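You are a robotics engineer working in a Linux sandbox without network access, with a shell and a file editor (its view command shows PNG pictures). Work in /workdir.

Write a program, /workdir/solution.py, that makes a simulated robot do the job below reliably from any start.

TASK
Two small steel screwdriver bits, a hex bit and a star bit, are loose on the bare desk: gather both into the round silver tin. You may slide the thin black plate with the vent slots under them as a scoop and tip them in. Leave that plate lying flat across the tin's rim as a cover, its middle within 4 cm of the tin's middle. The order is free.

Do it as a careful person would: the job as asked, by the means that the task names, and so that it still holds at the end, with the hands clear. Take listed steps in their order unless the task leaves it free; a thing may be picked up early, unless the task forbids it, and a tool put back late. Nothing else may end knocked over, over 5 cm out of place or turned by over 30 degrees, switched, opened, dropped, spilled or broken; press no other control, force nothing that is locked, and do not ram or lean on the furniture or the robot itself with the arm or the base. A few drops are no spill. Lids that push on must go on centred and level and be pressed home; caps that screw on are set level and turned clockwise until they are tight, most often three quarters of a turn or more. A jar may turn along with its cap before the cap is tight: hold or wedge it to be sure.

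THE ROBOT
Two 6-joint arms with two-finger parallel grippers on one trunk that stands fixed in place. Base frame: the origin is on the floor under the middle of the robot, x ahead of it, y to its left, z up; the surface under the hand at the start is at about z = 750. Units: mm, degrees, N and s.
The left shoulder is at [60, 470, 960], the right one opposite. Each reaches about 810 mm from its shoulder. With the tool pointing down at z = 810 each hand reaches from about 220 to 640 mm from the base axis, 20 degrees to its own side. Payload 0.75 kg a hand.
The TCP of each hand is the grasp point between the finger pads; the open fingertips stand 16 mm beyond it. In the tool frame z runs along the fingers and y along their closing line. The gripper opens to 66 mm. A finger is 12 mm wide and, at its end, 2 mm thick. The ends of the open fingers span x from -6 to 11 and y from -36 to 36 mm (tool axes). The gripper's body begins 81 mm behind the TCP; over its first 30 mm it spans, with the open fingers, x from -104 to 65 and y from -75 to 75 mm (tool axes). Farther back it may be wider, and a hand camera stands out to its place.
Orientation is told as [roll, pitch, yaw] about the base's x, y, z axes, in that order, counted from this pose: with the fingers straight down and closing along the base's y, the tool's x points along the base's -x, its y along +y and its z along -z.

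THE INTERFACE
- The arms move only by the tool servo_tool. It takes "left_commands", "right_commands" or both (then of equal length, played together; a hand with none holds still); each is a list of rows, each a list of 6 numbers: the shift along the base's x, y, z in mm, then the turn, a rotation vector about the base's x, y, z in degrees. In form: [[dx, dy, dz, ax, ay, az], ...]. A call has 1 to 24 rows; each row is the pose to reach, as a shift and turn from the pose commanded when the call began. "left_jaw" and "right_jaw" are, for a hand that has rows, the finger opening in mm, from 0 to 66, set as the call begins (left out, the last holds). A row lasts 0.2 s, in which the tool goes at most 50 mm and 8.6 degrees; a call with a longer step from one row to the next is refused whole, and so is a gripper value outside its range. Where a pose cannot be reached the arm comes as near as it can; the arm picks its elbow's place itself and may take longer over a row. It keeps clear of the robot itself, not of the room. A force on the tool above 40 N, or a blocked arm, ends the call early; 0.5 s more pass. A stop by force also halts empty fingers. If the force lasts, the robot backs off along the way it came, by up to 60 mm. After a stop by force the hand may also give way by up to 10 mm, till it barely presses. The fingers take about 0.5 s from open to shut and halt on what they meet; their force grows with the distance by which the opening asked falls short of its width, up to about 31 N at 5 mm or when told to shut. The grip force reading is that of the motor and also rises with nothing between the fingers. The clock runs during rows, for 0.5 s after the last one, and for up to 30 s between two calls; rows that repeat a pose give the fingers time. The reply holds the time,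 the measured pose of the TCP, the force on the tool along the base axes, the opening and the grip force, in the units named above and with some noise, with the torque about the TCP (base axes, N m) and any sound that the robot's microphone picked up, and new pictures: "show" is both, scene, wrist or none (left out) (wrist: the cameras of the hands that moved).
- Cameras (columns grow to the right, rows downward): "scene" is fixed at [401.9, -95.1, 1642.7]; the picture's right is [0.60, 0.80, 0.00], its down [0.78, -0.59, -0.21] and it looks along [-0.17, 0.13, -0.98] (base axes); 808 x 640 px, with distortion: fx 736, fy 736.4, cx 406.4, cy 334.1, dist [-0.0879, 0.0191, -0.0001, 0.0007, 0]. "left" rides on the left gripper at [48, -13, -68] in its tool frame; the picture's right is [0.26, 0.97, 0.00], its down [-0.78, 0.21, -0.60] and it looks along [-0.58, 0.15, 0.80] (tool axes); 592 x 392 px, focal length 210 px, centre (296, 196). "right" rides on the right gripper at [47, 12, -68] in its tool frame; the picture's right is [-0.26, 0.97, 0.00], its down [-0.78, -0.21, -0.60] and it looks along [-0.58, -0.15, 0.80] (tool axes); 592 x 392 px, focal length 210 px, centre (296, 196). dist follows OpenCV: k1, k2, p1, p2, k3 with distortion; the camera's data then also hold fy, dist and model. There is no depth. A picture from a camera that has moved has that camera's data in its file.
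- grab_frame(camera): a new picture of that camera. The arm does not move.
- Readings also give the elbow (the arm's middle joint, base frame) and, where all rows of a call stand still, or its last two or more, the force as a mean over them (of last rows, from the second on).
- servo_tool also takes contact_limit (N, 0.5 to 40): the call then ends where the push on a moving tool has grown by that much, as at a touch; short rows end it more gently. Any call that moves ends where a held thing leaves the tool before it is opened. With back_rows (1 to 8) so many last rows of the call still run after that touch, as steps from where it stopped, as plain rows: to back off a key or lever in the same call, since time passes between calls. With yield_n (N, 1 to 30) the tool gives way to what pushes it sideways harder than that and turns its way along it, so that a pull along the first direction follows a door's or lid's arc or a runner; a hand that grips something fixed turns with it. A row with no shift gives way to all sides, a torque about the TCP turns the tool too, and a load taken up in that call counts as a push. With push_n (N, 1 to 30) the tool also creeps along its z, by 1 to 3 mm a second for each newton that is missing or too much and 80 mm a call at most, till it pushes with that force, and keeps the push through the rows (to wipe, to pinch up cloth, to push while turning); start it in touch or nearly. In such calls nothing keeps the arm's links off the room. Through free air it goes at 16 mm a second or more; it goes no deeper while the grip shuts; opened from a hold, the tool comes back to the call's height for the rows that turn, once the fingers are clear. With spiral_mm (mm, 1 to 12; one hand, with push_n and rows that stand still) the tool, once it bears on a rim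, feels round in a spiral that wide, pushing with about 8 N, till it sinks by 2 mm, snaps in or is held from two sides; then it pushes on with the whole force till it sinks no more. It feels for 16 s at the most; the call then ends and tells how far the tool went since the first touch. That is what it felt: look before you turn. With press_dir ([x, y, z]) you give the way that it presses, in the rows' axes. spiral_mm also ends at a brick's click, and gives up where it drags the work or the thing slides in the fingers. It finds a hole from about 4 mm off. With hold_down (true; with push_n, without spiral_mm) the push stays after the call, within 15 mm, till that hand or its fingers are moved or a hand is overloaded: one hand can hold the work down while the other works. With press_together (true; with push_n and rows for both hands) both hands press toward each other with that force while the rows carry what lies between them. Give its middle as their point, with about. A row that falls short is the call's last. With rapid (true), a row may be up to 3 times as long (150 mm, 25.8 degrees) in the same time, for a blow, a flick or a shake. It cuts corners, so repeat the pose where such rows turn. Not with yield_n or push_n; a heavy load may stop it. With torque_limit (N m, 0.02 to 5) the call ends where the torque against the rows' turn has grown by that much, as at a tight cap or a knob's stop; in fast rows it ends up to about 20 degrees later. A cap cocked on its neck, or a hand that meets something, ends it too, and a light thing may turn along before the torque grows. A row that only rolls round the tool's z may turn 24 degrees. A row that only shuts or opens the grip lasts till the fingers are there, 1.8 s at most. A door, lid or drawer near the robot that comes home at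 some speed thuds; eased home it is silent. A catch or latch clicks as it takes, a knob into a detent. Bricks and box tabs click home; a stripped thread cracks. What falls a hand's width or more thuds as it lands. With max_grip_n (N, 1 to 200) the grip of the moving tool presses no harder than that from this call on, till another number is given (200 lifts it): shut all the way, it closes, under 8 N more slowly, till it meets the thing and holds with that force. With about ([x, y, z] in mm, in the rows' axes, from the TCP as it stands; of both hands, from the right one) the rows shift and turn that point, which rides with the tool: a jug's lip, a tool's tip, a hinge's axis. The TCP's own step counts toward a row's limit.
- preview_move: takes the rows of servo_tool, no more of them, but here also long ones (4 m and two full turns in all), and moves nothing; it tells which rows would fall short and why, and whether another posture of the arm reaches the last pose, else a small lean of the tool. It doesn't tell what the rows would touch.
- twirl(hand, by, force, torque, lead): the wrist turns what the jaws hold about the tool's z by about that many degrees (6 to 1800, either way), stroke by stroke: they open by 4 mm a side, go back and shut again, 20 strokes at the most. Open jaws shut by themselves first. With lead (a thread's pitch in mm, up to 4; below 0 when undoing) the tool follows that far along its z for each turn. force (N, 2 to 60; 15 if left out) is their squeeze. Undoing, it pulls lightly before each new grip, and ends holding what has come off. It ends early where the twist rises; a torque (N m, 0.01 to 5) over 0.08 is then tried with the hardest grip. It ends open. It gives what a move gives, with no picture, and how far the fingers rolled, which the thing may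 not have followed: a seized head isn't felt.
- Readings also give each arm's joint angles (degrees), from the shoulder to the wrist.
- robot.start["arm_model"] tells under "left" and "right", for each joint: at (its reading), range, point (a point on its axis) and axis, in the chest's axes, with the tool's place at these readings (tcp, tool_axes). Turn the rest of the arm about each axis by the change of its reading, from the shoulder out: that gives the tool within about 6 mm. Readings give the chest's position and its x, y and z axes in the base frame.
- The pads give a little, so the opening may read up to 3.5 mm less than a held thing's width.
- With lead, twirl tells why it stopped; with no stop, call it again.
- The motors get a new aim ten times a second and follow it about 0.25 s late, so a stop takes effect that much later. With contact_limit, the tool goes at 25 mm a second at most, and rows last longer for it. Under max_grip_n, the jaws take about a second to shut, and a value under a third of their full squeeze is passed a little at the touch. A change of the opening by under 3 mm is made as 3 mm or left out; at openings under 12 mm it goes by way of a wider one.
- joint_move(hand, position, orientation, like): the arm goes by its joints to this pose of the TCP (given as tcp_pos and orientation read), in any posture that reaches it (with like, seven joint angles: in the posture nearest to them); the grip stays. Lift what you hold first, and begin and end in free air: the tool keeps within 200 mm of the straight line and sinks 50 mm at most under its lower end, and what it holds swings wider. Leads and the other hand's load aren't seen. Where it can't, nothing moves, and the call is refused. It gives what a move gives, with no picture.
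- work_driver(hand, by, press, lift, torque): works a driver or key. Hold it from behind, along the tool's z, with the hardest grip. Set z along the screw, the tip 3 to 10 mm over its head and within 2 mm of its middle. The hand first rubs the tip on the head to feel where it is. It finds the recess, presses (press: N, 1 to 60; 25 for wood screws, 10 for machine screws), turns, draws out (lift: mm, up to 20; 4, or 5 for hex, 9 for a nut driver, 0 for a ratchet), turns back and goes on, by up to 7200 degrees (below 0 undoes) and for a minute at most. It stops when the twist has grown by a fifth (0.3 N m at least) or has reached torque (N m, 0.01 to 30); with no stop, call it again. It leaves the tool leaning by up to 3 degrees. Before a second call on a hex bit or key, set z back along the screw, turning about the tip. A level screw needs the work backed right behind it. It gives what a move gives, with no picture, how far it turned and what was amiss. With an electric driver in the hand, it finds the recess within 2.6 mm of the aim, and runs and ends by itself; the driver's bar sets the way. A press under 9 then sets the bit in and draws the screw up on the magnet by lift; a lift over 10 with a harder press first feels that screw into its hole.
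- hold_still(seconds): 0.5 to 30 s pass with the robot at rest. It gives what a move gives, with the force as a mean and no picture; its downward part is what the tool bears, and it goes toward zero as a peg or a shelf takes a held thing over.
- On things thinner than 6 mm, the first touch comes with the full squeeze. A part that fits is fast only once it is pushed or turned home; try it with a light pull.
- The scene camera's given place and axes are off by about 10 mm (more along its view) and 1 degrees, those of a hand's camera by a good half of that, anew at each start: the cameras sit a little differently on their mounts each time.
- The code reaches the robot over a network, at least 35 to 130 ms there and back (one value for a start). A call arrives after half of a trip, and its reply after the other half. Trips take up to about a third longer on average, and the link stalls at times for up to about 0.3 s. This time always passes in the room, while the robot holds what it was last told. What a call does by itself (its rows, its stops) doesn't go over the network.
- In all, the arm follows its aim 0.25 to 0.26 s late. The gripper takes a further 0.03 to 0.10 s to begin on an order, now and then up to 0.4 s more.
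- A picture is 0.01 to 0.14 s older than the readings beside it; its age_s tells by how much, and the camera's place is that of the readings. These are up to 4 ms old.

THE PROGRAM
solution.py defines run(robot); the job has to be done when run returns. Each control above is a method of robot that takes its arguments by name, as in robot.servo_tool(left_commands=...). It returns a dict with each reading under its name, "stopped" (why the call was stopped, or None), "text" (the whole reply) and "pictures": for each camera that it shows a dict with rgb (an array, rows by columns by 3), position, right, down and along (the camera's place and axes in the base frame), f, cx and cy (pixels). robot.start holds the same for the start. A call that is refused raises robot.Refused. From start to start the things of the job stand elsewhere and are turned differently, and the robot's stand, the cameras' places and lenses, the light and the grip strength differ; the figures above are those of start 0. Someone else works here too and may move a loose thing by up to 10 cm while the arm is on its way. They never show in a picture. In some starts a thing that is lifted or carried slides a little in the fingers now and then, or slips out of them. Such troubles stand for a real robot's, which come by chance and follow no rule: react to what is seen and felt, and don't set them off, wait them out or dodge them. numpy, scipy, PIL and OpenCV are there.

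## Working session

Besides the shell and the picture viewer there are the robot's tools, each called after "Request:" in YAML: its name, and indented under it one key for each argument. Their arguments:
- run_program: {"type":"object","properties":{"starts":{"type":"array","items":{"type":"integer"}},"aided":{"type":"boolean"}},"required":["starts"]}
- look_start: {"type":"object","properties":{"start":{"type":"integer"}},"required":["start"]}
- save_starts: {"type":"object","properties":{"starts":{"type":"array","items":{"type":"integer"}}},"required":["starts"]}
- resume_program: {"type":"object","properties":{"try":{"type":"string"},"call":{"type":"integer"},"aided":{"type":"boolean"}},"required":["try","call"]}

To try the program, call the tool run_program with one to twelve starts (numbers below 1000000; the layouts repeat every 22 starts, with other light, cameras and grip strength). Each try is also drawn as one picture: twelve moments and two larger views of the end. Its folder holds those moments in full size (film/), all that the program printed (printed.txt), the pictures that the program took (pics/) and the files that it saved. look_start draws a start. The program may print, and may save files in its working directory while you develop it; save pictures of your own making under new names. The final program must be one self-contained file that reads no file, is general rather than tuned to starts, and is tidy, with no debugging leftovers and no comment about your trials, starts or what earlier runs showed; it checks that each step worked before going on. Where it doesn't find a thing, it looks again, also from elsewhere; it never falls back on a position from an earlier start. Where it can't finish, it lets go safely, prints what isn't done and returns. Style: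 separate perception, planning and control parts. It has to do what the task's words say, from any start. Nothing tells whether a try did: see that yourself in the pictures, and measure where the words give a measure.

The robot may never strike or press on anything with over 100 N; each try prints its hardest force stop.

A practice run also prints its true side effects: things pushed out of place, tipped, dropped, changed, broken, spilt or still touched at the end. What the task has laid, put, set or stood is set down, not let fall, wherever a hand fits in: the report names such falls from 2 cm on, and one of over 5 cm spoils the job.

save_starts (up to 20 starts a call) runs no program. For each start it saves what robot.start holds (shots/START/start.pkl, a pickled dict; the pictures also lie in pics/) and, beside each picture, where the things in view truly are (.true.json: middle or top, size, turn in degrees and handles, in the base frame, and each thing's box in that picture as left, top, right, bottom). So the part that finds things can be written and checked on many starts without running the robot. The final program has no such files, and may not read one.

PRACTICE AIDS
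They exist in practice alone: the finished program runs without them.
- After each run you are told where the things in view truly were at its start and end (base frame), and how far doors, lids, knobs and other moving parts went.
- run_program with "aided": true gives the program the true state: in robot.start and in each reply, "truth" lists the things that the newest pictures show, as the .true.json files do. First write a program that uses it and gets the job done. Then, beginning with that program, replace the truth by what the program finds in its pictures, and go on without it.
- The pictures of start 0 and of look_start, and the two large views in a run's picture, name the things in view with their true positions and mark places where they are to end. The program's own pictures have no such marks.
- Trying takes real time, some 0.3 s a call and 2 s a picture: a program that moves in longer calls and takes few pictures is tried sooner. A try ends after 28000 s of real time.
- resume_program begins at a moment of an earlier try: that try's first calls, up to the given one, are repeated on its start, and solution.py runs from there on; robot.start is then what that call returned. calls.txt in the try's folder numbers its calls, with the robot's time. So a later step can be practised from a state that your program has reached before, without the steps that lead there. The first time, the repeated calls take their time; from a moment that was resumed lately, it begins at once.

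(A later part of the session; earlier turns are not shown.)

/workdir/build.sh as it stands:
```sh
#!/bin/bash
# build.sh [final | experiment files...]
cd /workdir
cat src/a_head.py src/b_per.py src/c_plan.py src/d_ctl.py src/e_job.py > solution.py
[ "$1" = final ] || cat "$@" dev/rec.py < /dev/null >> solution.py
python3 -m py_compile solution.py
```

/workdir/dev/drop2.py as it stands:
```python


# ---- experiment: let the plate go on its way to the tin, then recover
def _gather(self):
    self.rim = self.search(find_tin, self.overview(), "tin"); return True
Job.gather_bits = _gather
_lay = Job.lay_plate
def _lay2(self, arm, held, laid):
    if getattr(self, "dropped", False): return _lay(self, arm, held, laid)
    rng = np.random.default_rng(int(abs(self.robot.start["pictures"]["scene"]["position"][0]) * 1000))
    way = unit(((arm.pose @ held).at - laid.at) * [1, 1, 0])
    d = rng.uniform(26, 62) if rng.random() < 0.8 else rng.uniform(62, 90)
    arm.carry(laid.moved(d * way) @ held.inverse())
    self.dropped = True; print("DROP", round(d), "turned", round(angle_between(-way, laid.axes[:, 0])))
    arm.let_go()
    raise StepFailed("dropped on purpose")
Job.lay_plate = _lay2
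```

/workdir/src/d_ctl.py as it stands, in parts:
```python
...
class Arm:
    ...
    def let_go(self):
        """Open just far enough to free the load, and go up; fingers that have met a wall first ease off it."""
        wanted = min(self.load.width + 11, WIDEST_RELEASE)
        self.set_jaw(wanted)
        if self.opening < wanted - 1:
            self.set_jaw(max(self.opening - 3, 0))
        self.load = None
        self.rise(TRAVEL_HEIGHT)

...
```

```bash
cd /workdir && sed -i 's/if self.opening < wanted - 1:/if self.opening < wanted - 1.2:/' src/d_ctl.py && ./build.sh dev/drop2.py
```

```text
(no output)
```

Request:
run_program:
  starts: [1003,1004,1008,1009,1010,1011,1012,1013]
  aided: true

```text
start 1003: the program ran to its end; ended at 125 s after 81 calls; force stops 0; side effects: none; picture: runs/027_start1003/film.png
truly, at the start (base frame, mm): hex bit middle [446.0, -140.0, 752.0], turned -90.0 degrees; screw tin middle [338.0, -111.0, 764.0], turned 6.0 degrees; star bit middle [416.0, 50.0, 752.0], turned -90.0 degrees; memory cover middle [350.0, 130.0, 751.0], turned -90.0 degrees; stickered netbook right touchpad button middle [459.0, 181.0, 775.0], slid to -0.0 (shut 0.0, open 1.0); stickered netbook left touchpad button middle [452.0, 221.0, 775.0], slid to -0.0 (shut 0.0, open 1.0); rubber pad middle [365.0, -97.0, 753.0], turned 91.0 degrees; dusting brush middle [418.0, -231.0, 756.0], turned 23.0 degrees; toothbrush middle [442.0, -283.0, 756.0], turned 21.0 degrees; stickered netbook lid middle [548.0, 218.0, 782.0], turned to -0.0 degrees (shut 0.0, open 115.0); stickered netbook top cover middle [543.0, 217.0, 765.0], turned -80.0 degrees; stickered netbook middle [555.0, 219.0, 762.0], turned -80.0 degrees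; plain netbook right touchpad button middle [304.0, 393.0, 775.0], slid to -0.0 (shut 0.0, open 1.0); long flat screwdriver middle [484.0, -316.0, 763.0], turned 30.0 degrees; plain netbook power button middle [478.0, 389.0, 776.0], slid to -0.0 (shut 0.0, open 1.0); plain netbook left touchpad button middle [285.0, 428.0, 775.0], slid to -0.0 (shut 0.0, open 1.0)
truly, at the end (base frame, mm): hex bit middle [446.0, -140.0, 752.0], turned -90.0 degrees; screw tin middle [340.0, -111.0, 764.0], turned 5.0 degrees; star bit middle [416.0, 50.0, 752.0], turned -90.0 degrees; memory cover middle [344.0, -114.0, 778.0], turned -97.0 degrees; plain netbook left touchpad button middle [285.0, 428.0, 775.0], slid to -0.0 (shut 0.0, open 1.0); plain netbook right touchpad button middle [304.0, 393.0, 775.0], slid to -0.0 (shut 0.0, open 1.0); plain netbook top cover middle [365.0, 449.0, 765.0], turned -61.0 degrees; plain netbook middle [370.0, 452.0, 761.0], turned -61.0 degrees; spare netbook keyboard middle [385.0, -530.0, 752.0], turned -86.0 degrees; plain netbook lid middle [498.0, 522.0, 843.0], turned to 134.3 degrees (shut 0.0, open 115.0); plain netbook power button middle [478.0, 389.0, 776.0], slid to -0.0 (shut 0.0, open 1.0); toothbrush middle [442.0, -283.0, 756.0], turned 21.0 degrees; dusting brush middle [418.0, -231.0, 756.0], turned 23.0 degrees; long flat screwdriver middle [484.0, -316.0, 763.0], turned 30.0 degrees; stickered netbook lid middle [548.0, 218.0, 782.0], turned to -0.0 degrees (shut 0.0, open 115.0); stickered netbook top cover middle [543.0, 217.0, 765.0], turned -80.0 degrees
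truly, parts that move: stickered netbook right touchpad button slides from 0 (shut) to 1 (open) mm: -0 at the start, -0 to -0 on the way, -0 at the end; stickered netbook left touchpad button slides from 0 (shut) to 1 (open) mm: -0 at the start, -0 to -0 on the way, -0 at the end; stickered netbook lid turns from 0 (shut) to 115 (open) degrees: -0 at the start, -0 to -0 on the way, -0 at the end; plain netbook right touchpad button slides from 0 (shut) to 1 (open) mm: -0 at the start, -0 to -0 on the way, -0 at the end; plain netbook power button slides from 0 (shut) to 1 (open) mm: -0 at the start, -0 to -0 on the way, -0 at the end; plain netbook left touchpad button slides from 0 (shut) to 1 (open) mm: -0 at the start, -0 to -0 on the way, -0 at the end; plain netbook lid turns from 0 (shut) to 115 (open) degrees: 134.3 at the start, 134.3 to 134.3 on the way, 134.3 at the end; power supply switch turns from -12 (shut) to 12 (open) degrees: -12 at the start, -12 to -12 on the way, -12 at the end
DROP 57 turned 1
Trying again: dropped on purpose.
Trying again: the plate is out of reach.

start 1004: the program ran to its end; ended at 96 s after 72 calls; force stops 0; side effects: none; picture: runs/027_start1004/film.png
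truly, at the start (base frame, mm): hex bit middle [496.0, -90.0, 752.0], turned -90.0 degrees; screw tin middle [392.0, -41.0, 764.0], turned -167.0 degrees; star bit middle [466.0, 100.0, 752.0], turned -90.0 degrees; memory cover middle [400.0, 180.0, 751.0], turned -90.0 degrees; rubber pad middle [367.0, -58.0, 753.0], turned -82.0 degrees; dusting brush middle [468.0, -181.0, 756.0], turned 23.0 degrees; stickered netbook right touchpad button middle [509.0, 231.0, 775.0], slid to -0.0 (shut 0.0, open 1.0); stickered netbook left touchpad button middle [502.0, 271.0, 775.0], slid to -0.0 (shut 0.0, open 1.0); toothbrush middle [492.0, -233.0, 756.0], turned 21.0 degrees; plain netbook right touchpad button middle [354.0, 443.0, 775.0], slid to -0.0 (shut 0.0, open 1.0); stickered netbook lid middle [598.0, 268.0, 782.0], turned to -0.0 degrees (shut 0.0, open 115.0); stickered netbook top cover middle [593.0, 267.0, 765.0], turned -80.0 degrees; long flat screwdriver middle [534.0, -266.0, 763.0], turned 30.0 degrees; stickered netbook middle [605.0, 269.0, 762.0], turned -80.0 degrees; plain netbook left touchpad button middle [335.0, 478.0, 775.0], slid to -0.0 (shut 0.0, open 1.0); plain netbook top cover middle [415.0, 499.0, 765.0], turned -61.0 degrees
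truly, at the end (base frame, mm): hex bit middle [496.0, -90.0, 752.0], turned -90.0 degrees; screw tin middle [394.0, -41.0, 764.0], turned -167.0 degrees; star bit middle [466.0, 100.0, 752.0], turned -90.0 degrees; memory cover middle [396.0, -46.0, 778.0], turned -96.0 degrees; plain netbook right touchpad button middle [354.0, 443.0, 775.0], slid to -0.0 (shut 0.0, open 1.0); plain netbook left touchpad button middle [335.0, 478.0, 775.0], slid to -0.0 (shut 0.0, open 1.0); plain netbook top cover middle [415.0, 499.0, 765.0], turned -61.0 degrees; plain netbook middle [420.0, 502.0, 761.0], turned -61.0 degrees; spare netbook keyboard middle [435.0, -480.0, 752.0], turned -86.0 degrees; toothbrush middle [492.0, -233.0, 756.0], turned 21.0 degrees; dusting brush middle [468.0, -181.0, 756.0], turned 23.0 degrees
truly, parts that move: stickered netbook right touchpad button slides from 0 (shut) to 1 (open) mm: -0 at the start, -0 to -0 on the way, -0 at the end; stickered netbook left touchpad button slides from 0 (shut) to 1 (open) mm: -0 at the start, -0 to -0 on the way, -0 at the end; plain netbook right touchpad button slides from 0 (shut) to 1 (open) mm: -0 at the start, -0 to -0 on the way, -0 at the end; stickered netbook lid turns from 0 (shut) to 115 (open) degrees: -0 at the start, -0 to -0 on the way, -0 at the end; plain netbook left touchpad button slides from 0 (shut) to 1 (open) mm: -0 at the start, -0 to -0 on the way, -0 at the end; plain netbook lid turns from 0 (shut) to 115 (open) degrees: 134.3 at the start, 134.3 to 134.3 on the way, 134.3 at the end; power supply switch turns from -12 (shut) to 12 (open) degrees: -12 at the start, -12 to -12 on the way, -12 at the end; voltage dial turns from 0 (shut) to 240 (open) degrees: 0 at the start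, 0 to 0 on the way, 0 at the end
DROP 44 turned 0
Trying again: dropped on purpose.

start 1008: the program ran to its end; ended at 127 s after 94 calls; force stops 0; side effects: none; picture: runs/027_start1008/film.png
truly, at the start (base frame, mm): hex bit middle [496.0, -140.0, 752.0], turned -90.0 degrees; screw tin middle [396.0, -42.0, 764.0], turned -12.0 degrees; star bit middle [466.0, 50.0, 752.0], turned -90.0 degrees; memory cover middle [400.0, 130.0, 751.0], turned -90.0 degrees; rubber pad middle [426.0, -37.0, 753.0], turned 73.0 degrees; stickered netbook left touchpad button middle [502.0, 221.0, 775.0], slid to -0.0 (shut 0.0, open 1.0); dusting brush middle [468.0, -231.0, 756.0], turned 23.0 degrees; toothbrush middle [492.0, -283.0, 756.0], turned 21.0 degrees; plain netbook right touchpad button middle [354.0, 393.0, 775.0], slid to -0.0 (shut 0.0, open 1.0); stickered netbook lid middle [598.0, 218.0, 782.0], turned to -0.0 degrees (shut 0.0, open 115.0); stickered netbook top cover middle [593.0, 217.0, 765.0], turned -80.0 degrees; plain netbook left touchpad button middle [335.0, 428.0, 775.0], slid to -0.0 (shut 0.0, open 1.0); stickered netbook middle [605.0, 219.0, 762.0], turned -80.0 degrees; long flat screwdriver middle [534.0, -316.0, 763.0], turned 30.0 degrees; plain netbook top cover middle [415.0, 449.0, 765.0], turned -61.0 degrees; plain netbook power button middle [528.0, 389.0, 776.0], slid to -0.0 (shut 0.0, open 1.0)
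truly, at the end (base frame, mm): hex bit middle [496.0, -140.0, 752.0], turned -90.0 degrees; screw tin middle [396.0, -43.0, 764.0], turned -12.0 degrees; star bit middle [526.0, 76.0, 752.0], turned -143.0 degrees; memory cover middle [395.0, -46.0, 778.0], turned -99.0 degrees; plain netbook left touchpad button middle [335.0, 428.0, 775.0], slid to -0.0 (shut 0.0, open 1.0); plain netbook right touchpad button middle [354.0, 393.0, 775.0], slid to -0.0 (shut 0.0, open 1.0); plain netbook top cover middle [415.0, 449.0, 765.0], turned -61.0 degrees; plain netbook middle [420.0, 452.0, 761.0], turned -61.0 degrees; spare netbook keyboard middle [435.0, -530.0, 752.0], turned -86.0 degrees; toothbrush middle [492.0, -283.0, 756.0], turned 21.0 degrees; plain netbook power button middle [528.0, 389.0, 776.0], slid to -0.0 (shut 0.0, open 1.0); plain netbook lid middle [548.0, 522.0, 843.0], turned to 134.3 degrees (shut 0.0, open 115.0); dusting brush middle [468.0, -231.0, 756.0], turned 23.0 degrees
truly, parts that move: stickered netbook left touchpad button slides from 0 (shut) to 1 (open) mm: -0 at the start, -0 to -0 on the way, -0 at the end; plain netbook right touchpad button slides from 0 (shut) to 1 (open) mm: -0 at the start, -0 to -0 on the way, -0 at the end; stickered netbook lid turns from 0 (shut) to 115 (open) degrees: -0 at the start, -0 to -0 on the way, -0 at the end; plain netbook left touchpad button slides from 0 (shut) to 1 (open) mm: -0 at the start, -0 to -0 on the way, -0 at the end; plain netbook power button slides from 0 (shut) to 1 (open) mm: -0 at the start, -0 to -0 on the way, -0 at the end; plain netbook lid turns from 0 (shut) to 115 (open) degrees: 134.3 at the start, 134.3 to 134.3 on the way, 134.3 at the end; power supply switch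 turns from -12 (shut) to 12 (open) degrees: -12 at the start, -12 to -12 on the way, -12 at the end; stickered netbook right touchpad button slides from 0 (shut) to 1 (open) mm: -0 at the start, -0 to -0 on the way, -0 at the end
DROP 43 turned 2
Trying again: dropped on purpose.

start 1009: the program ran to its end; ended at 105 s after 77 calls; force stops 0; side effects: none; picture: runs/027_start1009/film.png
truly, at the start (base frame, mm): hex bit middle [446.0, -140.0, 752.0], turned -90.0 degrees; screw tin middle [389.0, -24.0, 764.0], turned 105.0 degrees; star bit middle [416.0, 50.0, 752.0], turned -90.0 degrees; memory cover middle [350.0, 130.0, 751.0], turned -90.0 degrees; stickered netbook right touchpad button middle [459.0, 181.0, 775.0], slid to -0.0 (shut 0.0, open 1.0); stickered netbook left touchpad button middle [452.0, 221.0, 775.0], slid to -0.0 (shut 0.0, open 1.0); rubber pad middle [371.0, 0.0, 753.0], turned -170.0 degrees; dusting brush middle [418.0, -231.0, 756.0], turned 23.0 degrees; toothbrush middle [442.0, -283.0, 756.0], turned 21.0 degrees; stickered netbook lid middle [548.0, 218.0, 782.0], turned to -0.0 degrees (shut 0.0, open 115.0); stickered netbook top cover middle [543.0, 217.0, 765.0], turned -80.0 degrees; stickered netbook middle [555.0, 219.0, 762.0], turned -80.0 degrees; long flat screwdriver middle [484.0, -316.0, 763.0], turned 30.0 degrees; plain netbook right touchpad button middle [304.0, 393.0, 775.0], slid to -0.0 (shut 0.0, open 1.0); plain netbook left touchpad button middle [285.0, 428.0, 775.0], slid to -0.0 (shut 0.0, open 1.0); plain netbook top cover middle [365.0, 449.0, 765.0], turned -61.0 degrees
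truly, at the end (base frame, mm): hex bit middle [446.0, -140.0, 752.0], turned -90.0 degrees; screw tin middle [389.0, -25.0, 764.0], turned 105.0 degrees; star bit middle [416.0, 50.0, 752.0], turned -90.0 degrees; memory cover middle [391.0, -22.0, 778.0], turned -79.0 degrees; plain netbook left touchpad button middle [285.0, 428.0, 775.0], slid to -0.0 (shut 0.0, open 1.0); plain netbook right touchpad button middle [304.0, 393.0, 775.0], slid to -0.0 (shut 0.0, open 1.0); plain netbook top cover middle [365.0, 449.0, 765.0], turned -61.0 degrees; plain netbook middle [370.0, 452.0, 761.0], turned -61.0 degrees; spare netbook keyboard middle [385.0, -530.0, 752.0], turned -86.0 degrees; toothbrush middle [442.0, -283.0, 756.0], turned 21.0 degrees; dusting brush middle [418.0, -231.0, 756.0], turned 23.0 degrees; long flat screwdriver middle [484.0, -316.0, 763.0], turned 30.0 degrees; stickered netbook lid middle [548.0, 218.0, 782.0], turned to -0.0 degrees (shut 0.0, open 115.0); stickered netbook top cover middle [543.0, 217.0, 765.0], turned -80.0 degrees; stickered netbook middle [555.0, 219.0, 762.0], turned -80.0 degrees
truly, parts that move: stickered netbook right touchpad button slides from 0 (shut) to 1 (open) mm: -0 at the start, -0 to -0 on the way, -0 at the end; stickered netbook left touchpad button slides from 0 (shut) to 1 (open) mm: -0 at the start, -0 to -0 on the way, -0 at the end; stickered netbook lid turns from 0 (shut) to 115 (open) degrees: -0 at the start, -0 to -0 on the way, -0 at the end; plain netbook right touchpad button slides from 0 (shut) to 1 (open) mm: -0 at the start, -0 to -0 on the way, -0 at the end; plain netbook left touchpad button slides from 0 (shut) to 1 (open) mm: -0 at the start, -0 to -0 on the way, -0 at the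 end; plain netbook lid turns from 0 (shut) to 115 (open) degrees: 134.3 at the start, 134.3 to 134.3 on the way, 134.3 at the end; power supply switch turns from -12 (shut) to 12 (open) degrees: -12 at the start, -12 to -12 on the way, -12 at the end
DROP 83 turned 1
Trying again: dropped on purpose.

start 1010: the program ran to its end; ended at 182 s after 125 calls; force stops 0; side effects: none; picture: runs/027_start1010/film.png
truly, at the start (base frame, mm): hex bit middle [446.0, -190.0, 752.0], turned -90.0 degrees; screw tin middle [384.0, -70.0, 764.0], turned -107.0 degrees; star bit middle [416.0, 0.0, 752.0], turned -90.0 degrees; memory cover middle [350.0, 80.0, 751.0], turned -90.0 degrees; dusting brush middle [418.0, -281.0, 756.0], turned 23.0 degrees; toothbrush middle [442.0, -333.0, 756.0], turned 21.0 degrees; stickered netbook right touchpad button middle [459.0, 131.0, 775.0], slid to -0.0 (shut 0.0, open 1.0); stickered netbook left touchpad button middle [452.0, 171.0, 775.0], slid to -0.0 (shut 0.0, open 1.0); long flat screwdriver middle [484.0, -366.0, 763.0], turned 30.0 degrees; stickered netbook lid middle [548.0, 168.0, 782.0], turned to -0.0 degrees (shut 0.0, open 115.0); stickered netbook top cover middle [543.0, 167.0, 765.0], turned -80.0 degrees; rubber pad middle [386.0, -100.0, 753.0], turned -22.0 degrees; stickered netbook middle [555.0, 169.0, 762.0], turned -80.0 degrees; charging plug middle [636.0, -260.0, 756.0], turned 8.0 degrees; plain netbook right touchpad button middle [304.0, 343.0, 775.0], slid to -0.0 (shut 0.0, open 1.0); plain netbook power button middle [478.0, 339.0, 776.0], slid to -0.0 (shut 0.0, open 1.0)
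truly, at the end (base frame, mm): hex bit middle [446.0, -190.0, 752.0], turned -90.0 degrees; screw tin middle [385.0, -70.0, 764.0], turned -107.0 degrees; star bit middle [416.0, 0.0, 752.0], turned -90.0 degrees; memory cover middle [389.0, -75.0, 778.0], turned -90.0 degrees; plain netbook left touchpad button middle [285.0, 378.0, 775.0], slid to -0.0 (shut 0.0, open 1.0); plain netbook right touchpad button middle [304.0, 343.0, 775.0], slid to -0.0 (shut 0.0, open 1.0); plain netbook top cover middle [365.0, 399.0, 765.0], turned -61.0 degrees; plain netbook middle [370.0, 402.0, 761.0], turned -61.0 degrees; plain netbook lid middle [498.0, 472.0, 843.0], turned to 134.3 degrees (shut 0.0, open 115.0); toothbrush middle [442.0, -333.0, 756.0], turned 21.0 degrees; plain netbook power button middle [478.0, 339.0, 776.0], slid to -0.0 (shut 0.0, open 1.0); dusting brush middle [418.0, -281.0, 756.0], turned 23.0 degrees; spare netbook keyboard middle [385.0, -580.0, 752.0], turned -86.0 degrees; stickered netbook left touchpad button middle [452.0, 171.0, 775.0], slid to -0.0 (shut 0.0, open 1.0); long flat screwdriver middle [484.0, -366.0, 763.0], turned 30.0 degrees; stickered netbook right touchpad button middle [459.0, 131.0, 775.0], slid to -0.0 (shut 0.0, open 1.0)
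truly, parts that move: stickered netbook right touchpad button slides from 0 (shut) to 1 (open) mm: -0 at the start, -0 to -0 on the way, -0 at the end; stickered netbook left touchpad button slides from 0 (shut) to 1 (open) mm: -0 at the start, -0 to -0 on the way, -0 at the end; stickered netbook lid turns from 0 (shut) to 115 (open) degrees: -0 at the start, -0 to -0 on the way, -0 at the end; plain netbook right touchpad button slides from 0 (shut) to 1 (open) mm: -0 at the start, -0 to -0 on the way, -0 at the end; plain netbook power button slides from 0 (shut) to 1 (open) mm: -0 at the start, -0 to -0 on the way, -0 at the end; plain netbook left touchpad button slides from 0 (shut) to 1 (open) mm: -0 at the start, -0 to -0 on the way, -0 at the end; plain netbook lid turns from 0 (shut) to 115 (open) degrees: 134.3 at the start, 134.3 to 134.3 on the way, 134.3 at the end
Trying again: the left arm was stopped: stopped in row 6 (left hand): the held thing left the tool; the commanded pose is now the measured one.
Trying again: the left arm was stopped: stopped in row 2 (left hand): the held thing left the tool; the commanded pose is now the measured one.
DROP 58 turned 168
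Trying again: dropped on purpose.

start 1011: the program ran to its end; ended at 93 s after 68 calls; force stops 0; side effects: none; picture: runs/027_start1011/film.png
truly, at the start (base frame, mm): hex bit middle [446.0, -140.0, 752.0], turned -90.0 degrees; screw tin middle [400.0, -13.0, 764.0], turned -111.0 degrees; star bit middle [416.0, 50.0, 752.0], turned -90.0 degrees; memory cover middle [350.0, 130.0, 751.0], turned -90.0 degrees; stickered netbook left touchpad button middle [452.0, 221.0, 775.0], slid to -0.0 (shut 0.0, open 1.0); stickered netbook right touchpad button middle [459.0, 182.0, 775.0], slid to -0.0 (shut 0.0, open 1.0); stickered netbook lid middle [548.0, 218.0, 782.0], turned to -0.0 degrees (shut 0.0, open 115.0); stickered netbook top cover middle [543.0, 217.0, 765.0], turned -80.0 degrees; stickered netbook middle [555.0, 219.0, 762.0], turned -80.0 degrees; plain netbook right touchpad button middle [304.0, 393.0, 775.0], slid to -0.0 (shut 0.0, open 1.0); rubber pad middle [400.0, -43.0, 753.0], turned -26.0 degrees; plain netbook left touchpad button middle [285.0, 428.0, 775.0], slid to -0.0 (shut 0.0, open 1.0); plain netbook top cover middle [365.0, 449.0, 765.0], turned -61.0 degrees; plain netbook middle [370.0, 452.0, 761.0], turned -61.0 degrees; dusting brush middle [418.0, -231.0, 756.0], turned 23.0 degrees; plain netbook lid middle [498.0, 522.0, 843.0], turned to 134.3 degrees (shut 0.0, open 115.0)
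truly, at the end (base frame, mm): hex bit middle [446.0, -140.0, 752.0], turned -90.0 degrees; screw tin middle [394.0, -12.0, 764.0], turned -110.0 degrees; star bit middle [416.0, 50.0, 752.0], turned -90.0 degrees; memory cover middle [391.0, -18.0, 778.0], turned -70.0 degrees; plain netbook right touchpad button middle [304.0, 393.0, 775.0], slid to -0.0 (shut 0.0, open 1.0); plain netbook top cover middle [365.0, 449.0, 765.0], turned -61.0 degrees; plain netbook middle [370.0, 452.0, 761.0], turned -61.0 degrees; spare netbook keyboard middle [385.0, -530.0, 752.0], turned -86.0 degrees; plain netbook lid middle [498.0, 522.0, 843.0], turned to 134.3 degrees (shut 0.0, open 115.0); plain netbook power button middle [478.0, 390.0, 776.0], slid to -0.0 (shut 0.0, open 1.0); toothbrush middle [442.0, -283.0, 756.0], turned 21.0 degrees; stickered netbook left touchpad button middle [452.0, 221.0, 775.0], slid to -0.0 (shut 0.0, open 1.0); dusting brush middle [418.0, -231.0, 756.0], turned 23.0 degrees; stickered netbook right touchpad button middle [459.0, 182.0, 775.0], slid to -0.0 (shut 0.0, open 1.0); long flat screwdriver middle [484.0, -316.0, 763.0], turned 30.0 degrees; stickered netbook lid middle [548.0, 218.0, 782.0], turned to -0.0 degrees (shut 0.0, open 115.0)
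truly, parts that move: stickered netbook left touchpad button slides from 0 (shut) to 1 (open) mm: -0 at the start, -0 to -0 on the way, -0 at the end; stickered netbook right touchpad button slides from 0 (shut) to 1 (open) mm: -0 at the start, -0 to -0 on the way, -0 at the end; stickered netbook lid turns from 0 (shut) to 115 (open) degrees: -0 at the start, -0 to -0 on the way, -0 at the end; plain netbook right touchpad button slides from 0 (shut) to 1 (open) mm: -0 at the start, -0 to -0 on the way, -0 at the end; plain netbook left touchpad button slides from 0 (shut) to 1 (open) mm: -0 at the start, -0 to -0 on the way, -0 at the end; plain netbook lid turns from 0 (shut) to 115 (open) degrees: 134.3 at the start, 134.3 to 134.3 on the way, 134.3 at the end; plain netbook power button slides from 0 (shut) to 1 (open) mm: -0 at the start, -0 to -0 on the way, -0 at the end
DROP 59 turned 2
Trying again: dropped on purpose.

start 1012: the program ran to its end; ended at 112 s after 80 calls; force stops 0; side effects: none; picture: runs/027_start1012/film.png
truly, at the start (base frame, mm): hex bit middle [446.0, -140.0, 752.0], turned -90.0 degrees; screw tin middle [394.0, -24.0, 764.0], turned 93.0 degrees; star bit middle [416.0, 50.0, 752.0], turned -90.0 degrees; memory cover middle [350.0, 130.0, 751.0], turned -90.0 degrees; dusting brush middle [418.0, -231.0, 756.0], turned 23.0 degrees; rubber pad middle [381.0, 4.0, 753.0], turned 178.0 degrees; toothbrush middle [442.0, -283.0, 756.0], turned 21.0 degrees; long flat screwdriver middle [484.0, -316.0, 763.0], turned 30.0 degrees; stickered netbook right touchpad button middle [459.0, 182.0, 775.0], slid to -0.0 (shut 0.0, open 1.0); charging plug middle [636.0, -210.0, 756.0], turned 8.0 degrees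; plain netbook right touchpad button middle [304.0, 393.0, 775.0], slid to -0.0 (shut 0.0, open 1.0); stickered netbook lid middle [548.0, 218.0, 782.0], turned to -0.0 degrees (shut 0.0, open 115.0); stickered netbook top cover middle [543.0, 217.0, 765.0], turned -80.0 degrees; stickered netbook middle [555.0, 219.0, 762.0], turned -80.0 degrees; plain netbook left touchpad button middle [285.0, 428.0, 775.0], slid to -0.0 (shut 0.0, open 1.0)
truly, at the end (base frame, mm): hex bit middle [446.0, -140.0, 752.0], turned -90.0 degrees; screw tin middle [394.0, -25.0, 764.0], turned 92.0 degrees; star bit middle [419.0, 49.0, 752.0], turned -102.0 degrees; memory cover middle [397.0, -24.0, 778.0], turned -77.0 degrees; plain netbook left touchpad button middle [285.0, 428.0, 775.0], slid to -0.0 (shut 0.0, open 1.0); plain netbook right touchpad button middle [304.0, 393.0, 775.0], slid to -0.0 (shut 0.0, open 1.0); plain netbook top cover middle [365.0, 449.0, 765.0], turned -61.0 degrees; plain netbook middle [370.0, 452.0, 761.0], turned -61.0 degrees; spare netbook keyboard middle [385.0, -530.0, 752.0], turned -86.0 degrees; toothbrush middle [442.0, -283.0, 756.0], turned 21.0 degrees; plain netbook power button middle [478.0, 390.0, 776.0], slid to -0.0 (shut 0.0, open 1.0); plain netbook lid middle [498.0, 522.0, 843.0], turned to 134.3 degrees (shut 0.0, open 115.0); dusting brush middle [418.0, -231.0, 756.0], turned 23.0 degrees; long flat screwdriver middle [484.0, -316.0, 763.0], turned 30.0 degrees; stickered netbook lid middle [548.0, 218.0, 782.0], turned to -0.0 degrees (shut 0.0, open 115.0); stickered netbook top cover middle [543.0, 217.0, 765.0], turned -80.0 degrees
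truly, parts that move: stickered netbook right touchpad button slides from 0 (shut) to 1 (open) mm: -0 at the start, -0 to -0 on the way, -0 at the end; plain netbook right touchpad button slides from 0 (shut) to 1 (open) mm: -0 at the start, -0 to -0 on the way, -0 at the end; stickered netbook lid turns from 0 (shut) to 115 (open) degrees: -0 at the start, -0 to -0 on the way, -0 at the end; plain netbook left touchpad button slides from 0 (shut) to 1 (open) mm: -0 at the start, -0 to -0 on the way, -0 at the end; plain netbook power button slides from 0 (shut) to 1 (open) mm: -0 at the start, -0 to -0 on the way, -0 at the end; plain netbook lid turns from 0 (shut) to 115 (open) degrees: 134.3 at the start, 134.3 to 134.3 on the way, 134.3 at the end; power supply switch turns from -12 (shut) to 12 (open) degrees: -12 at the start, -12 to -12 on the way, -12 at the end; stickered netbook left touchpad button slides from 0 (shut) to 1 (open) mm: -0 at the start, -0 to -0 on the way, -0 at the end
DROP 67 turned 2
Trying again: dropped on purpose.
Trying again: the plate is no longer where it was.

start 1013: the program ran to its end; ended at 101 s after 71 calls; force stops 0; side effects: none; picture: runs/027_start1013/film.png
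truly, at the start (base frame, mm): hex bit middle [446.0, -140.0, 752.0], turned -90.0 degrees; screw tin middle [391.0, -50.0, 764.0], turned 45.0 degrees; star bit middle [416.0, 50.0, 752.0], turned -90.0 degrees; memory cover middle [350.0, 130.0, 751.0], turned -90.0 degrees; stickered netbook right touchpad button middle [459.0, 181.0, 775.0], slid to -0.0 (shut 0.0, open 1.0); stickered netbook left touchpad button middle [452.0, 221.0, 775.0], slid to -0.0 (shut 0.0, open 1.0); dusting brush middle [418.0, -231.0, 756.0], turned 23.0 degrees; toothbrush middle [442.0, -283.0, 756.0], turned 21.0 degrees; rubber pad middle [403.0, -22.0, 753.0], turned 131.0 degrees; long flat screwdriver middle [484.0, -316.0, 763.0], turned 30.0 degrees; stickered netbook lid middle [548.0, 218.0, 782.0], turned to -0.0 degrees (shut 0.0, open 115.0); stickered netbook top cover middle [543.0, 217.0, 765.0], turned -80.0 degrees; stickered netbook middle [555.0, 219.0, 762.0], turned -80.0 degrees; plain netbook right touchpad button middle [304.0, 393.0, 775.0], slid to -0.0 (shut 0.0, open 1.0); charging plug middle [636.0, -210.0, 756.0], turned 8.0 degrees; plain netbook left touchpad button middle [285.0, 428.0, 775.0], slid to -0.0 (shut 0.0, open 1.0)
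truly, at the end (base frame, mm): hex bit middle [446.0, -140.0, 752.0], turned -90.0 degrees; screw tin middle [388.0, -49.0, 764.0], turned 45.0 degrees; star bit middle [416.0, 50.0, 752.0], turned -90.0 degrees; memory cover middle [386.0, -49.0, 778.0], turned -77.0 degrees; plain netbook left touchpad button middle [285.0, 428.0, 775.0], slid to -0.0 (shut 0.0, open 1.0); plain netbook right touchpad button middle [304.0, 393.0, 775.0], slid to -0.0 (shut 0.0, open 1.0); plain netbook top cover middle [365.0, 449.0, 765.0], turned -61.0 degrees; plain netbook middle [370.0, 452.0, 761.0], turned -61.0 degrees; spare netbook keyboard middle [385.0, -530.0, 752.0], turned -86.0 degrees; plain netbook lid middle [498.0, 522.0, 843.0], turned to 134.3 degrees (shut 0.0, open 115.0); toothbrush middle [442.0, -283.0, 756.0], turned 21.0 degrees; dusting brush middle [418.0, -231.0, 756.0], turned 23.0 degrees; long flat screwdriver middle [484.0, -316.0, 763.0], turned 30.0 degrees; stickered netbook lid middle [548.0, 218.0, 782.0], turned to -0.0 degrees (shut 0.0, open 115.0); stickered netbook top cover middle [543.0, 217.0, 765.0], turned -80.0 degrees; stickered netbook middle [555.0, 219.0, 762.0], turned -80.0 degrees
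truly, parts that move: stickered netbook right touchpad button slides from 0 (shut) to 1 (open) mm: -0 at the start, -0 to -0 on the way, -0 at the end; stickered netbook left touchpad button slides from 0 (shut) to 1 (open) mm: -0 at the start, -0 to -0 on the way, -0 at the end; stickered netbook lid turns from 0 (shut) to 115 (open) degrees: -0 at the start, -0 to -0 on the way, -0 at the end; plain netbook right touchpad button slides from 0 (shut) to 1 (open) mm: -0 at the start, -0 to -0 on the way, -0 at the end; plain netbook left touchpad button slides from 0 (shut) to 1 (open) mm: -0 at the start, -0 to -0 on the way, -0 at the end; plain netbook lid turns from 0 (shut) to 115 (open) degrees: 134.3 at the start, 134.3 to 134.3 on the way, 134.3 at the end; power supply switch turns from -12 (shut) to 12 (open) degrees: -12 at the start, -12 to -12 on the way, -12 at the end
DROP 57 turned 0
Trying again: dropped on purpose.
```

```bash
cd /workdir && ./build.sh && cat dev/sum.sh dev/tins.py
```

```text
#!/bin/bash
for d in /workdir/runs/$1_*; do echo "== $(basename $d): $(sed -E 's/Trying again: //; s/; the commanded.*//; s/the (left|right) arm was stopped: stopped in row [0-9]+ \((left|right) hand\): //' $d/printed.txt | uniq -c | tr -s ' ' | tr '\n' ';')"; done
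exec(open('/workdir/dev/lib.py').read())
ims=[];lab=[]
for r in sorted(x for p in sys.argv[1:] for x in glob.glob(f'/workdir/runs/{p}*')):
    L=load(os.path.basename(r))
    o=[o for o in L.values() if any(s[0]=='count_bits_in_tin' for s in o.get('spy',[]))][-1]
    s=[s for s in o['spy'] if s[0]=='count_bits_in_tin'][0];rim=Pose(*s[2][0])
    ims.append(u8(TopView(view_of(o),rim.at[2]-24,0.5,rim.at,55).rgb));lab.append(os.path.basename(r)[4:]+' n='+s[1])
sheet(ims,6 if len(ims)>8 else 4,lab,'/tmp/t.png')
```

Request:
run_program:
  starts: [68,69,70,71,72,73,74,75,76,77,78,79]

```text
start 68: the program ran to its end; ended at 158 s after 105 calls; force stops 0; side effects: none; picture: runs/028_start68/film.png
truly, at the start (base frame, mm): hex bit middle [496.0, -90.0, 752.0], turned -90.0 degrees; screw tin middle [395.0, -37.0, 764.0], turned -34.0 degrees; star bit middle [466.0, 100.0, 752.0], turned -90.0 degrees; memory cover middle [400.0, 180.0, 751.0], turned -90.0 degrees; dusting brush middle [468.0, -181.0, 756.0], turned 23.0 degrees; toothbrush middle [492.0, -233.0, 756.0], turned 21.0 degrees; stickered netbook right touchpad button middle [509.0, 231.0, 775.0], slid to -0.0 (shut 0.0, open 1.0); stickered netbook left touchpad button middle [502.0, 271.0, 775.0], slid to -0.0 (shut 0.0, open 1.0); long flat screwdriver middle [534.0, -266.0, 763.0], turned 30.0 degrees; stickered netbook lid middle [598.0, 268.0, 782.0], turned to -0.0 degrees (shut 0.0, open 115.0); stickered netbook top cover middle [593.0, 267.0, 765.0], turned -80.0 degrees; plain netbook right touchpad button middle [354.0, 443.0, 775.0], slid to -0.0 (shut 0.0, open 1.0); stickered netbook middle [605.0, 269.0, 762.0], turned -80.0 degrees; plain netbook left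 touchpad button middle [335.0, 478.0, 775.0], slid to -0.0 (shut 0.0, open 1.0); charging plug middle [686.0, -160.0, 756.0], turned 8.0 degrees; plain netbook power button middle [528.0, 439.0, 776.0], slid to -0.0 (shut 0.0, open 1.0)
truly, at the end (base frame, mm): screw tin middle [395.0, -37.0, 764.0], turned -33.0 degrees; memory cover middle [394.0, -38.0, 778.0], turned -93.0 degrees; plain netbook right touchpad button middle [354.0, 443.0, 775.0], slid to -0.0 (shut 0.0, open 1.0); plain netbook left touchpad button middle [335.0, 478.0, 775.0], slid to -0.0 (shut 0.0, open 1.0); plain netbook top cover middle [415.0, 499.0, 765.0], turned -61.0 degrees; plain netbook middle [420.0, 502.0, 761.0], turned -61.0 degrees; spare netbook keyboard middle [435.0, -480.0, 752.0], turned -86.0 degrees; plain netbook power button middle [528.0, 439.0, 776.0], slid to -0.0 (shut 0.0, open 1.0); toothbrush middle [492.0, -233.0, 756.0], turned 21.0 degrees; plain netbook lid middle [548.0, 572.0, 843.0], turned to 134.3 degrees (shut 0.0, open 115.0); dusting brush middle [468.0, -181.0, 756.0], turned 23.0 degrees
truly, parts that move: stickered netbook right touchpad button slides from 0 (shut) to 1 (open) mm: -0 at the start, -0 to -0 on the way, -0 at the end; stickered netbook left touchpad button slides from 0 (shut) to 1 (open) mm: -0 at the start, -0 to -0 on the way, -0 at the end; stickered netbook lid turns from 0 (shut) to 115 (open) degrees: -0 at the start, -0 to -0 on the way, -0 at the end; plain netbook right touchpad button slides from 0 (shut) to 1 (open) mm: -0 at the start, -0 to -0 on the way, -0 at the end; plain netbook left touchpad button slides from 0 (shut) to 1 (open) mm: -0 at the start, -0 to -0 on the way, -0 at the end; plain netbook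 power button slides from 0 (shut) to 1 (open) mm: -0 at the start, -0 to -0 on the way, -0 at the end; plain netbook lid turns from 0 (shut) to 115 (open) degrees: 134.3 at the start, 134.3 to 134.3 on the way, 134.3 at the end; power supply switch turns from -12 (shut) to 12 (open) degrees: -12 at the start, -12 to -12 on the way, -12 at the end

start 69: the program ran to its end; ended at 152 s after 105 calls; force stops 0; side effects: none; picture: runs/028_start69/film.png
truly, at the start (base frame, mm): hex bit middle [446.0, -140.0, 752.0], turned -90.0 degrees; screw tin middle [338.0, -22.0, 764.0], turned 91.0 degrees; star bit middle [416.0, 50.0, 752.0], turned -90.0 degrees; memory cover middle [350.0, 130.0, 751.0], turned -90.0 degrees; stickered netbook right touchpad button middle [459.0, 181.0, 775.0], slid to -0.0 (shut 0.0, open 1.0); rubber pad middle [326.0, 6.0, 753.0], turned 176.0 degrees; stickered netbook left touchpad button middle [452.0, 221.0, 775.0], slid to -0.0 (shut 0.0, open 1.0); dusting brush middle [418.0, -231.0, 756.0], turned 23.0 degrees; toothbrush middle [442.0, -283.0, 756.0], turned 21.0 degrees; stickered netbook lid middle [548.0, 218.0, 782.0], turned to -0.0 degrees (shut 0.0, open 115.0); stickered netbook top cover middle [543.0, 217.0, 765.0], turned -80.0 degrees; stickered netbook middle [555.0, 219.0, 762.0], turned -80.0 degrees; long flat screwdriver middle [484.0, -316.0, 763.0], turned 30.0 degrees; plain netbook right touchpad button middle [304.0, 393.0, 775.0], slid to -0.0 (shut 0.0, open 1.0); plain netbook power button middle [478.0, 389.0, 776.0], slid to -0.0 (shut 0.0, open 1.0); plain netbook left touchpad button middle [285.0, 428.0, 775.0], slid to -0.0 (shut 0.0, open 1.0)
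truly, at the end (base frame, mm): screw tin middle [338.0, -22.0, 764.0], turned 91.0 degrees; memory cover middle [340.0, -22.0, 778.0], turned -92.0 degrees; plain netbook left touchpad button middle [285.0, 428.0, 775.0], slid to -0.0 (shut 0.0, open 1.0); plain netbook right touchpad button middle [304.0, 393.0, 775.0], slid to -0.0 (shut 0.0, open 1.0); plain netbook top cover middle [365.0, 449.0, 765.0], turned -61.0 degrees; plain netbook middle [370.0, 452.0, 761.0], turned -61.0 degrees; spare netbook keyboard middle [385.0, -530.0, 752.0], turned -86.0 degrees; plain netbook power button middle [478.0, 389.0, 776.0], slid to -0.0 (shut 0.0, open 1.0); plain netbook lid middle [498.0, 522.0, 843.0], turned to 134.3 degrees (shut 0.0, open 115.0); toothbrush middle [442.0, -283.0, 756.0], turned 21.0 degrees; stickered netbook left touchpad button middle [452.0, 221.0, 775.0], slid to -0.0 (shut 0.0, open 1.0); dusting brush middle [418.0, -231.0, 756.0], turned 23.0 degrees; stickered netbook right touchpad button middle [459.0, 181.0, 775.0], slid to -0.0 (shut 0.0, open 1.0); long flat screwdriver middle [484.0, -316.0, 763.0], turned 30.0 degrees; stickered netbook lid middle [548.0, 218.0, 782.0], turned to -0.0 degrees (shut 0.0, open 115.0); stickered netbook top cover middle [543.0, 217.0, 765.0], turned -80.0 degrees
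truly, parts that move: stickered netbook right touchpad button slides from 0 (shut) to 1 (open) mm: -0 at the start, -0 to -0 on the way, -0 at the end; stickered netbook left touchpad button slides from 0 (shut) to 1 (open) mm: -0 at the start, -0 to -0 on the way, -0 at the end; stickered netbook lid turns from 0 (shut) to 115 (open) degrees: -0 at the start, -0 to -0 on the way, -0 at the end; plain netbook right touchpad button slides from 0 (shut) to 1 (open) mm: -0 at the start, -0 to -0 on the way, -0 at the end; plain netbook power button slides from 0 (shut) to 1 (open) mm: -0 at the start, -0 to -0 on the way, -0 at the end; plain netbook left touchpad button slides from 0 (shut) to 1 (open) mm: -0 at the start, -0 to -0 on the way, -0 at the end; plain netbook lid turns from 0 (shut) to 115 (open) degrees: 134.3 at the start, 134.3 to 134.3 on the way, 134.3 at the end

start 70: the program ran to its end; ended at 159 s after 107 calls; force stops 0; side effects: none; picture: runs/028_start70/film.png
truly, at the start (base frame, mm): hex bit middle [496.0, -40.0, 752.0], turned -90.0 degrees; screw tin middle [429.0, 39.0, 764.0], turned 28.0 degrees; star bit middle [466.0, 150.0, 752.0], turned -90.0 degrees; memory cover middle [400.0, 230.0, 751.0], turned -90.0 degrees; stickered netbook left touchpad button middle [502.0, 321.0, 775.0], slid to -0.0 (shut 0.0, open 1.0); stickered netbook right touchpad button middle [509.0, 281.0, 775.0], slid to -0.0 (shut 0.0, open 1.0); dusting brush middle [468.0, -131.0, 756.0], turned 23.0 degrees; stickered netbook lid middle [598.0, 318.0, 782.0], turned to -0.0 degrees (shut 0.0, open 115.0); stickered netbook top cover middle [593.0, 317.0, 765.0], turned -80.0 degrees; toothbrush middle [492.0, -183.0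, 756.0], turned 21.0 degrees; plain netbook right touchpad button middle [354.0, 493.0, 775.0], slid to -0.0 (shut 0.0, open 1.0); stickered netbook middle [605.0, 319.0, 762.0], turned -80.0 degrees; rubber pad middle [448.0, 62.0, 753.0], turned 114.0 degrees; plain netbook power button middle [528.0, 489.0, 776.0], slid to -0.0 (shut 0.0, open 1.0); plain netbook left touchpad button middle [335.0, 528.0, 775.0], slid to -0.0 (shut 0.0, open 1.0); plain netbook top cover middle [415.0, 549.0, 765.0], turned -61.0 degrees
truly, at the end (base frame, mm): screw tin middle [430.0, 38.0, 764.0], turned 28.0 degrees; star bit middle [416.0, 34.0, 754.0], turned -129.0 degrees; memory cover middle [433.0, 37.0, 778.0], turned -74.0 degrees; plain netbook right touchpad button middle [354.0, 493.0, 775.0], slid to -0.0 (shut 0.0, open 1.0); plain netbook top cover middle [415.0, 549.0, 765.0], turned -61.0 degrees; spare netbook keyboard middle [435.0, -430.0, 752.0], turned -86.0 degrees; plain netbook middle [420.0, 552.0, 761.0], turned -61.0 degrees; stickered netbook left touchpad button middle [502.0, 321.0, 775.0], slid to -0.0 (shut 0.0, open 1.0); stickered netbook right touchpad button middle [509.0, 281.0, 775.0], slid to -0.0 (shut 0.0, open 1.0); plain netbook power button middle [528.0, 489.0, 776.0], slid to -0.0 (shut 0.0, open 1.0); toothbrush middle [492.0, -183.0, 756.0], turned 21.0 degrees; plain netbook lid middle [548.0, 622.0, 843.0], turned to 134.3 degrees (shut 0.0, open 115.0); stickered netbook top cover middle [593.0, 317.0, 765.0], turned -80.0 degrees; stickered netbook lid middle [598.0, 318.0, 782.0], turned to -0.0 degrees (shut 0.0, open 115.0)
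truly, parts that move: stickered netbook left touchpad button slides from 0 (shut) to 1 (open) mm: -0 at the start, -0 to -0 on the way, -0 at the end; stickered netbook right touchpad button slides from 0 (shut) to 1 (open) mm: -0 at the start, -0 to -0 on the way, -0 at the end; stickered netbook lid turns from 0 (shut) to 115 (open) degrees: -0 at the start, -0 to -0 on the way, -0 at the end; plain netbook right touchpad button slides from 0 (shut) to 1 (open) mm: -0 at the start, -0 to -0 on the way, -0 at the end; plain netbook power button slides from 0 (shut) to 1 (open) mm: -0 at the start, -0 to -0 on the way, -0 at the end; plain netbook left touchpad button slides from 0 (shut) to 1 (open) mm: -0 at the start, -0 to -0 on the way, -0 at the end; plain netbook lid turns from 0 (shut) to 115 (open) degrees: 134.3 at the start, 134.3 to 134.3 on the way, 134.3 at the end; power supply switch turns from -12 (shut) to 12 (open) degrees: -12 at the start, -12 to -12 on the way, -12 at the end

start 71: the program ran to its end; ended at 150 s after 106 calls; force stops 0; side effects: none; picture: runs/028_start71/film.png
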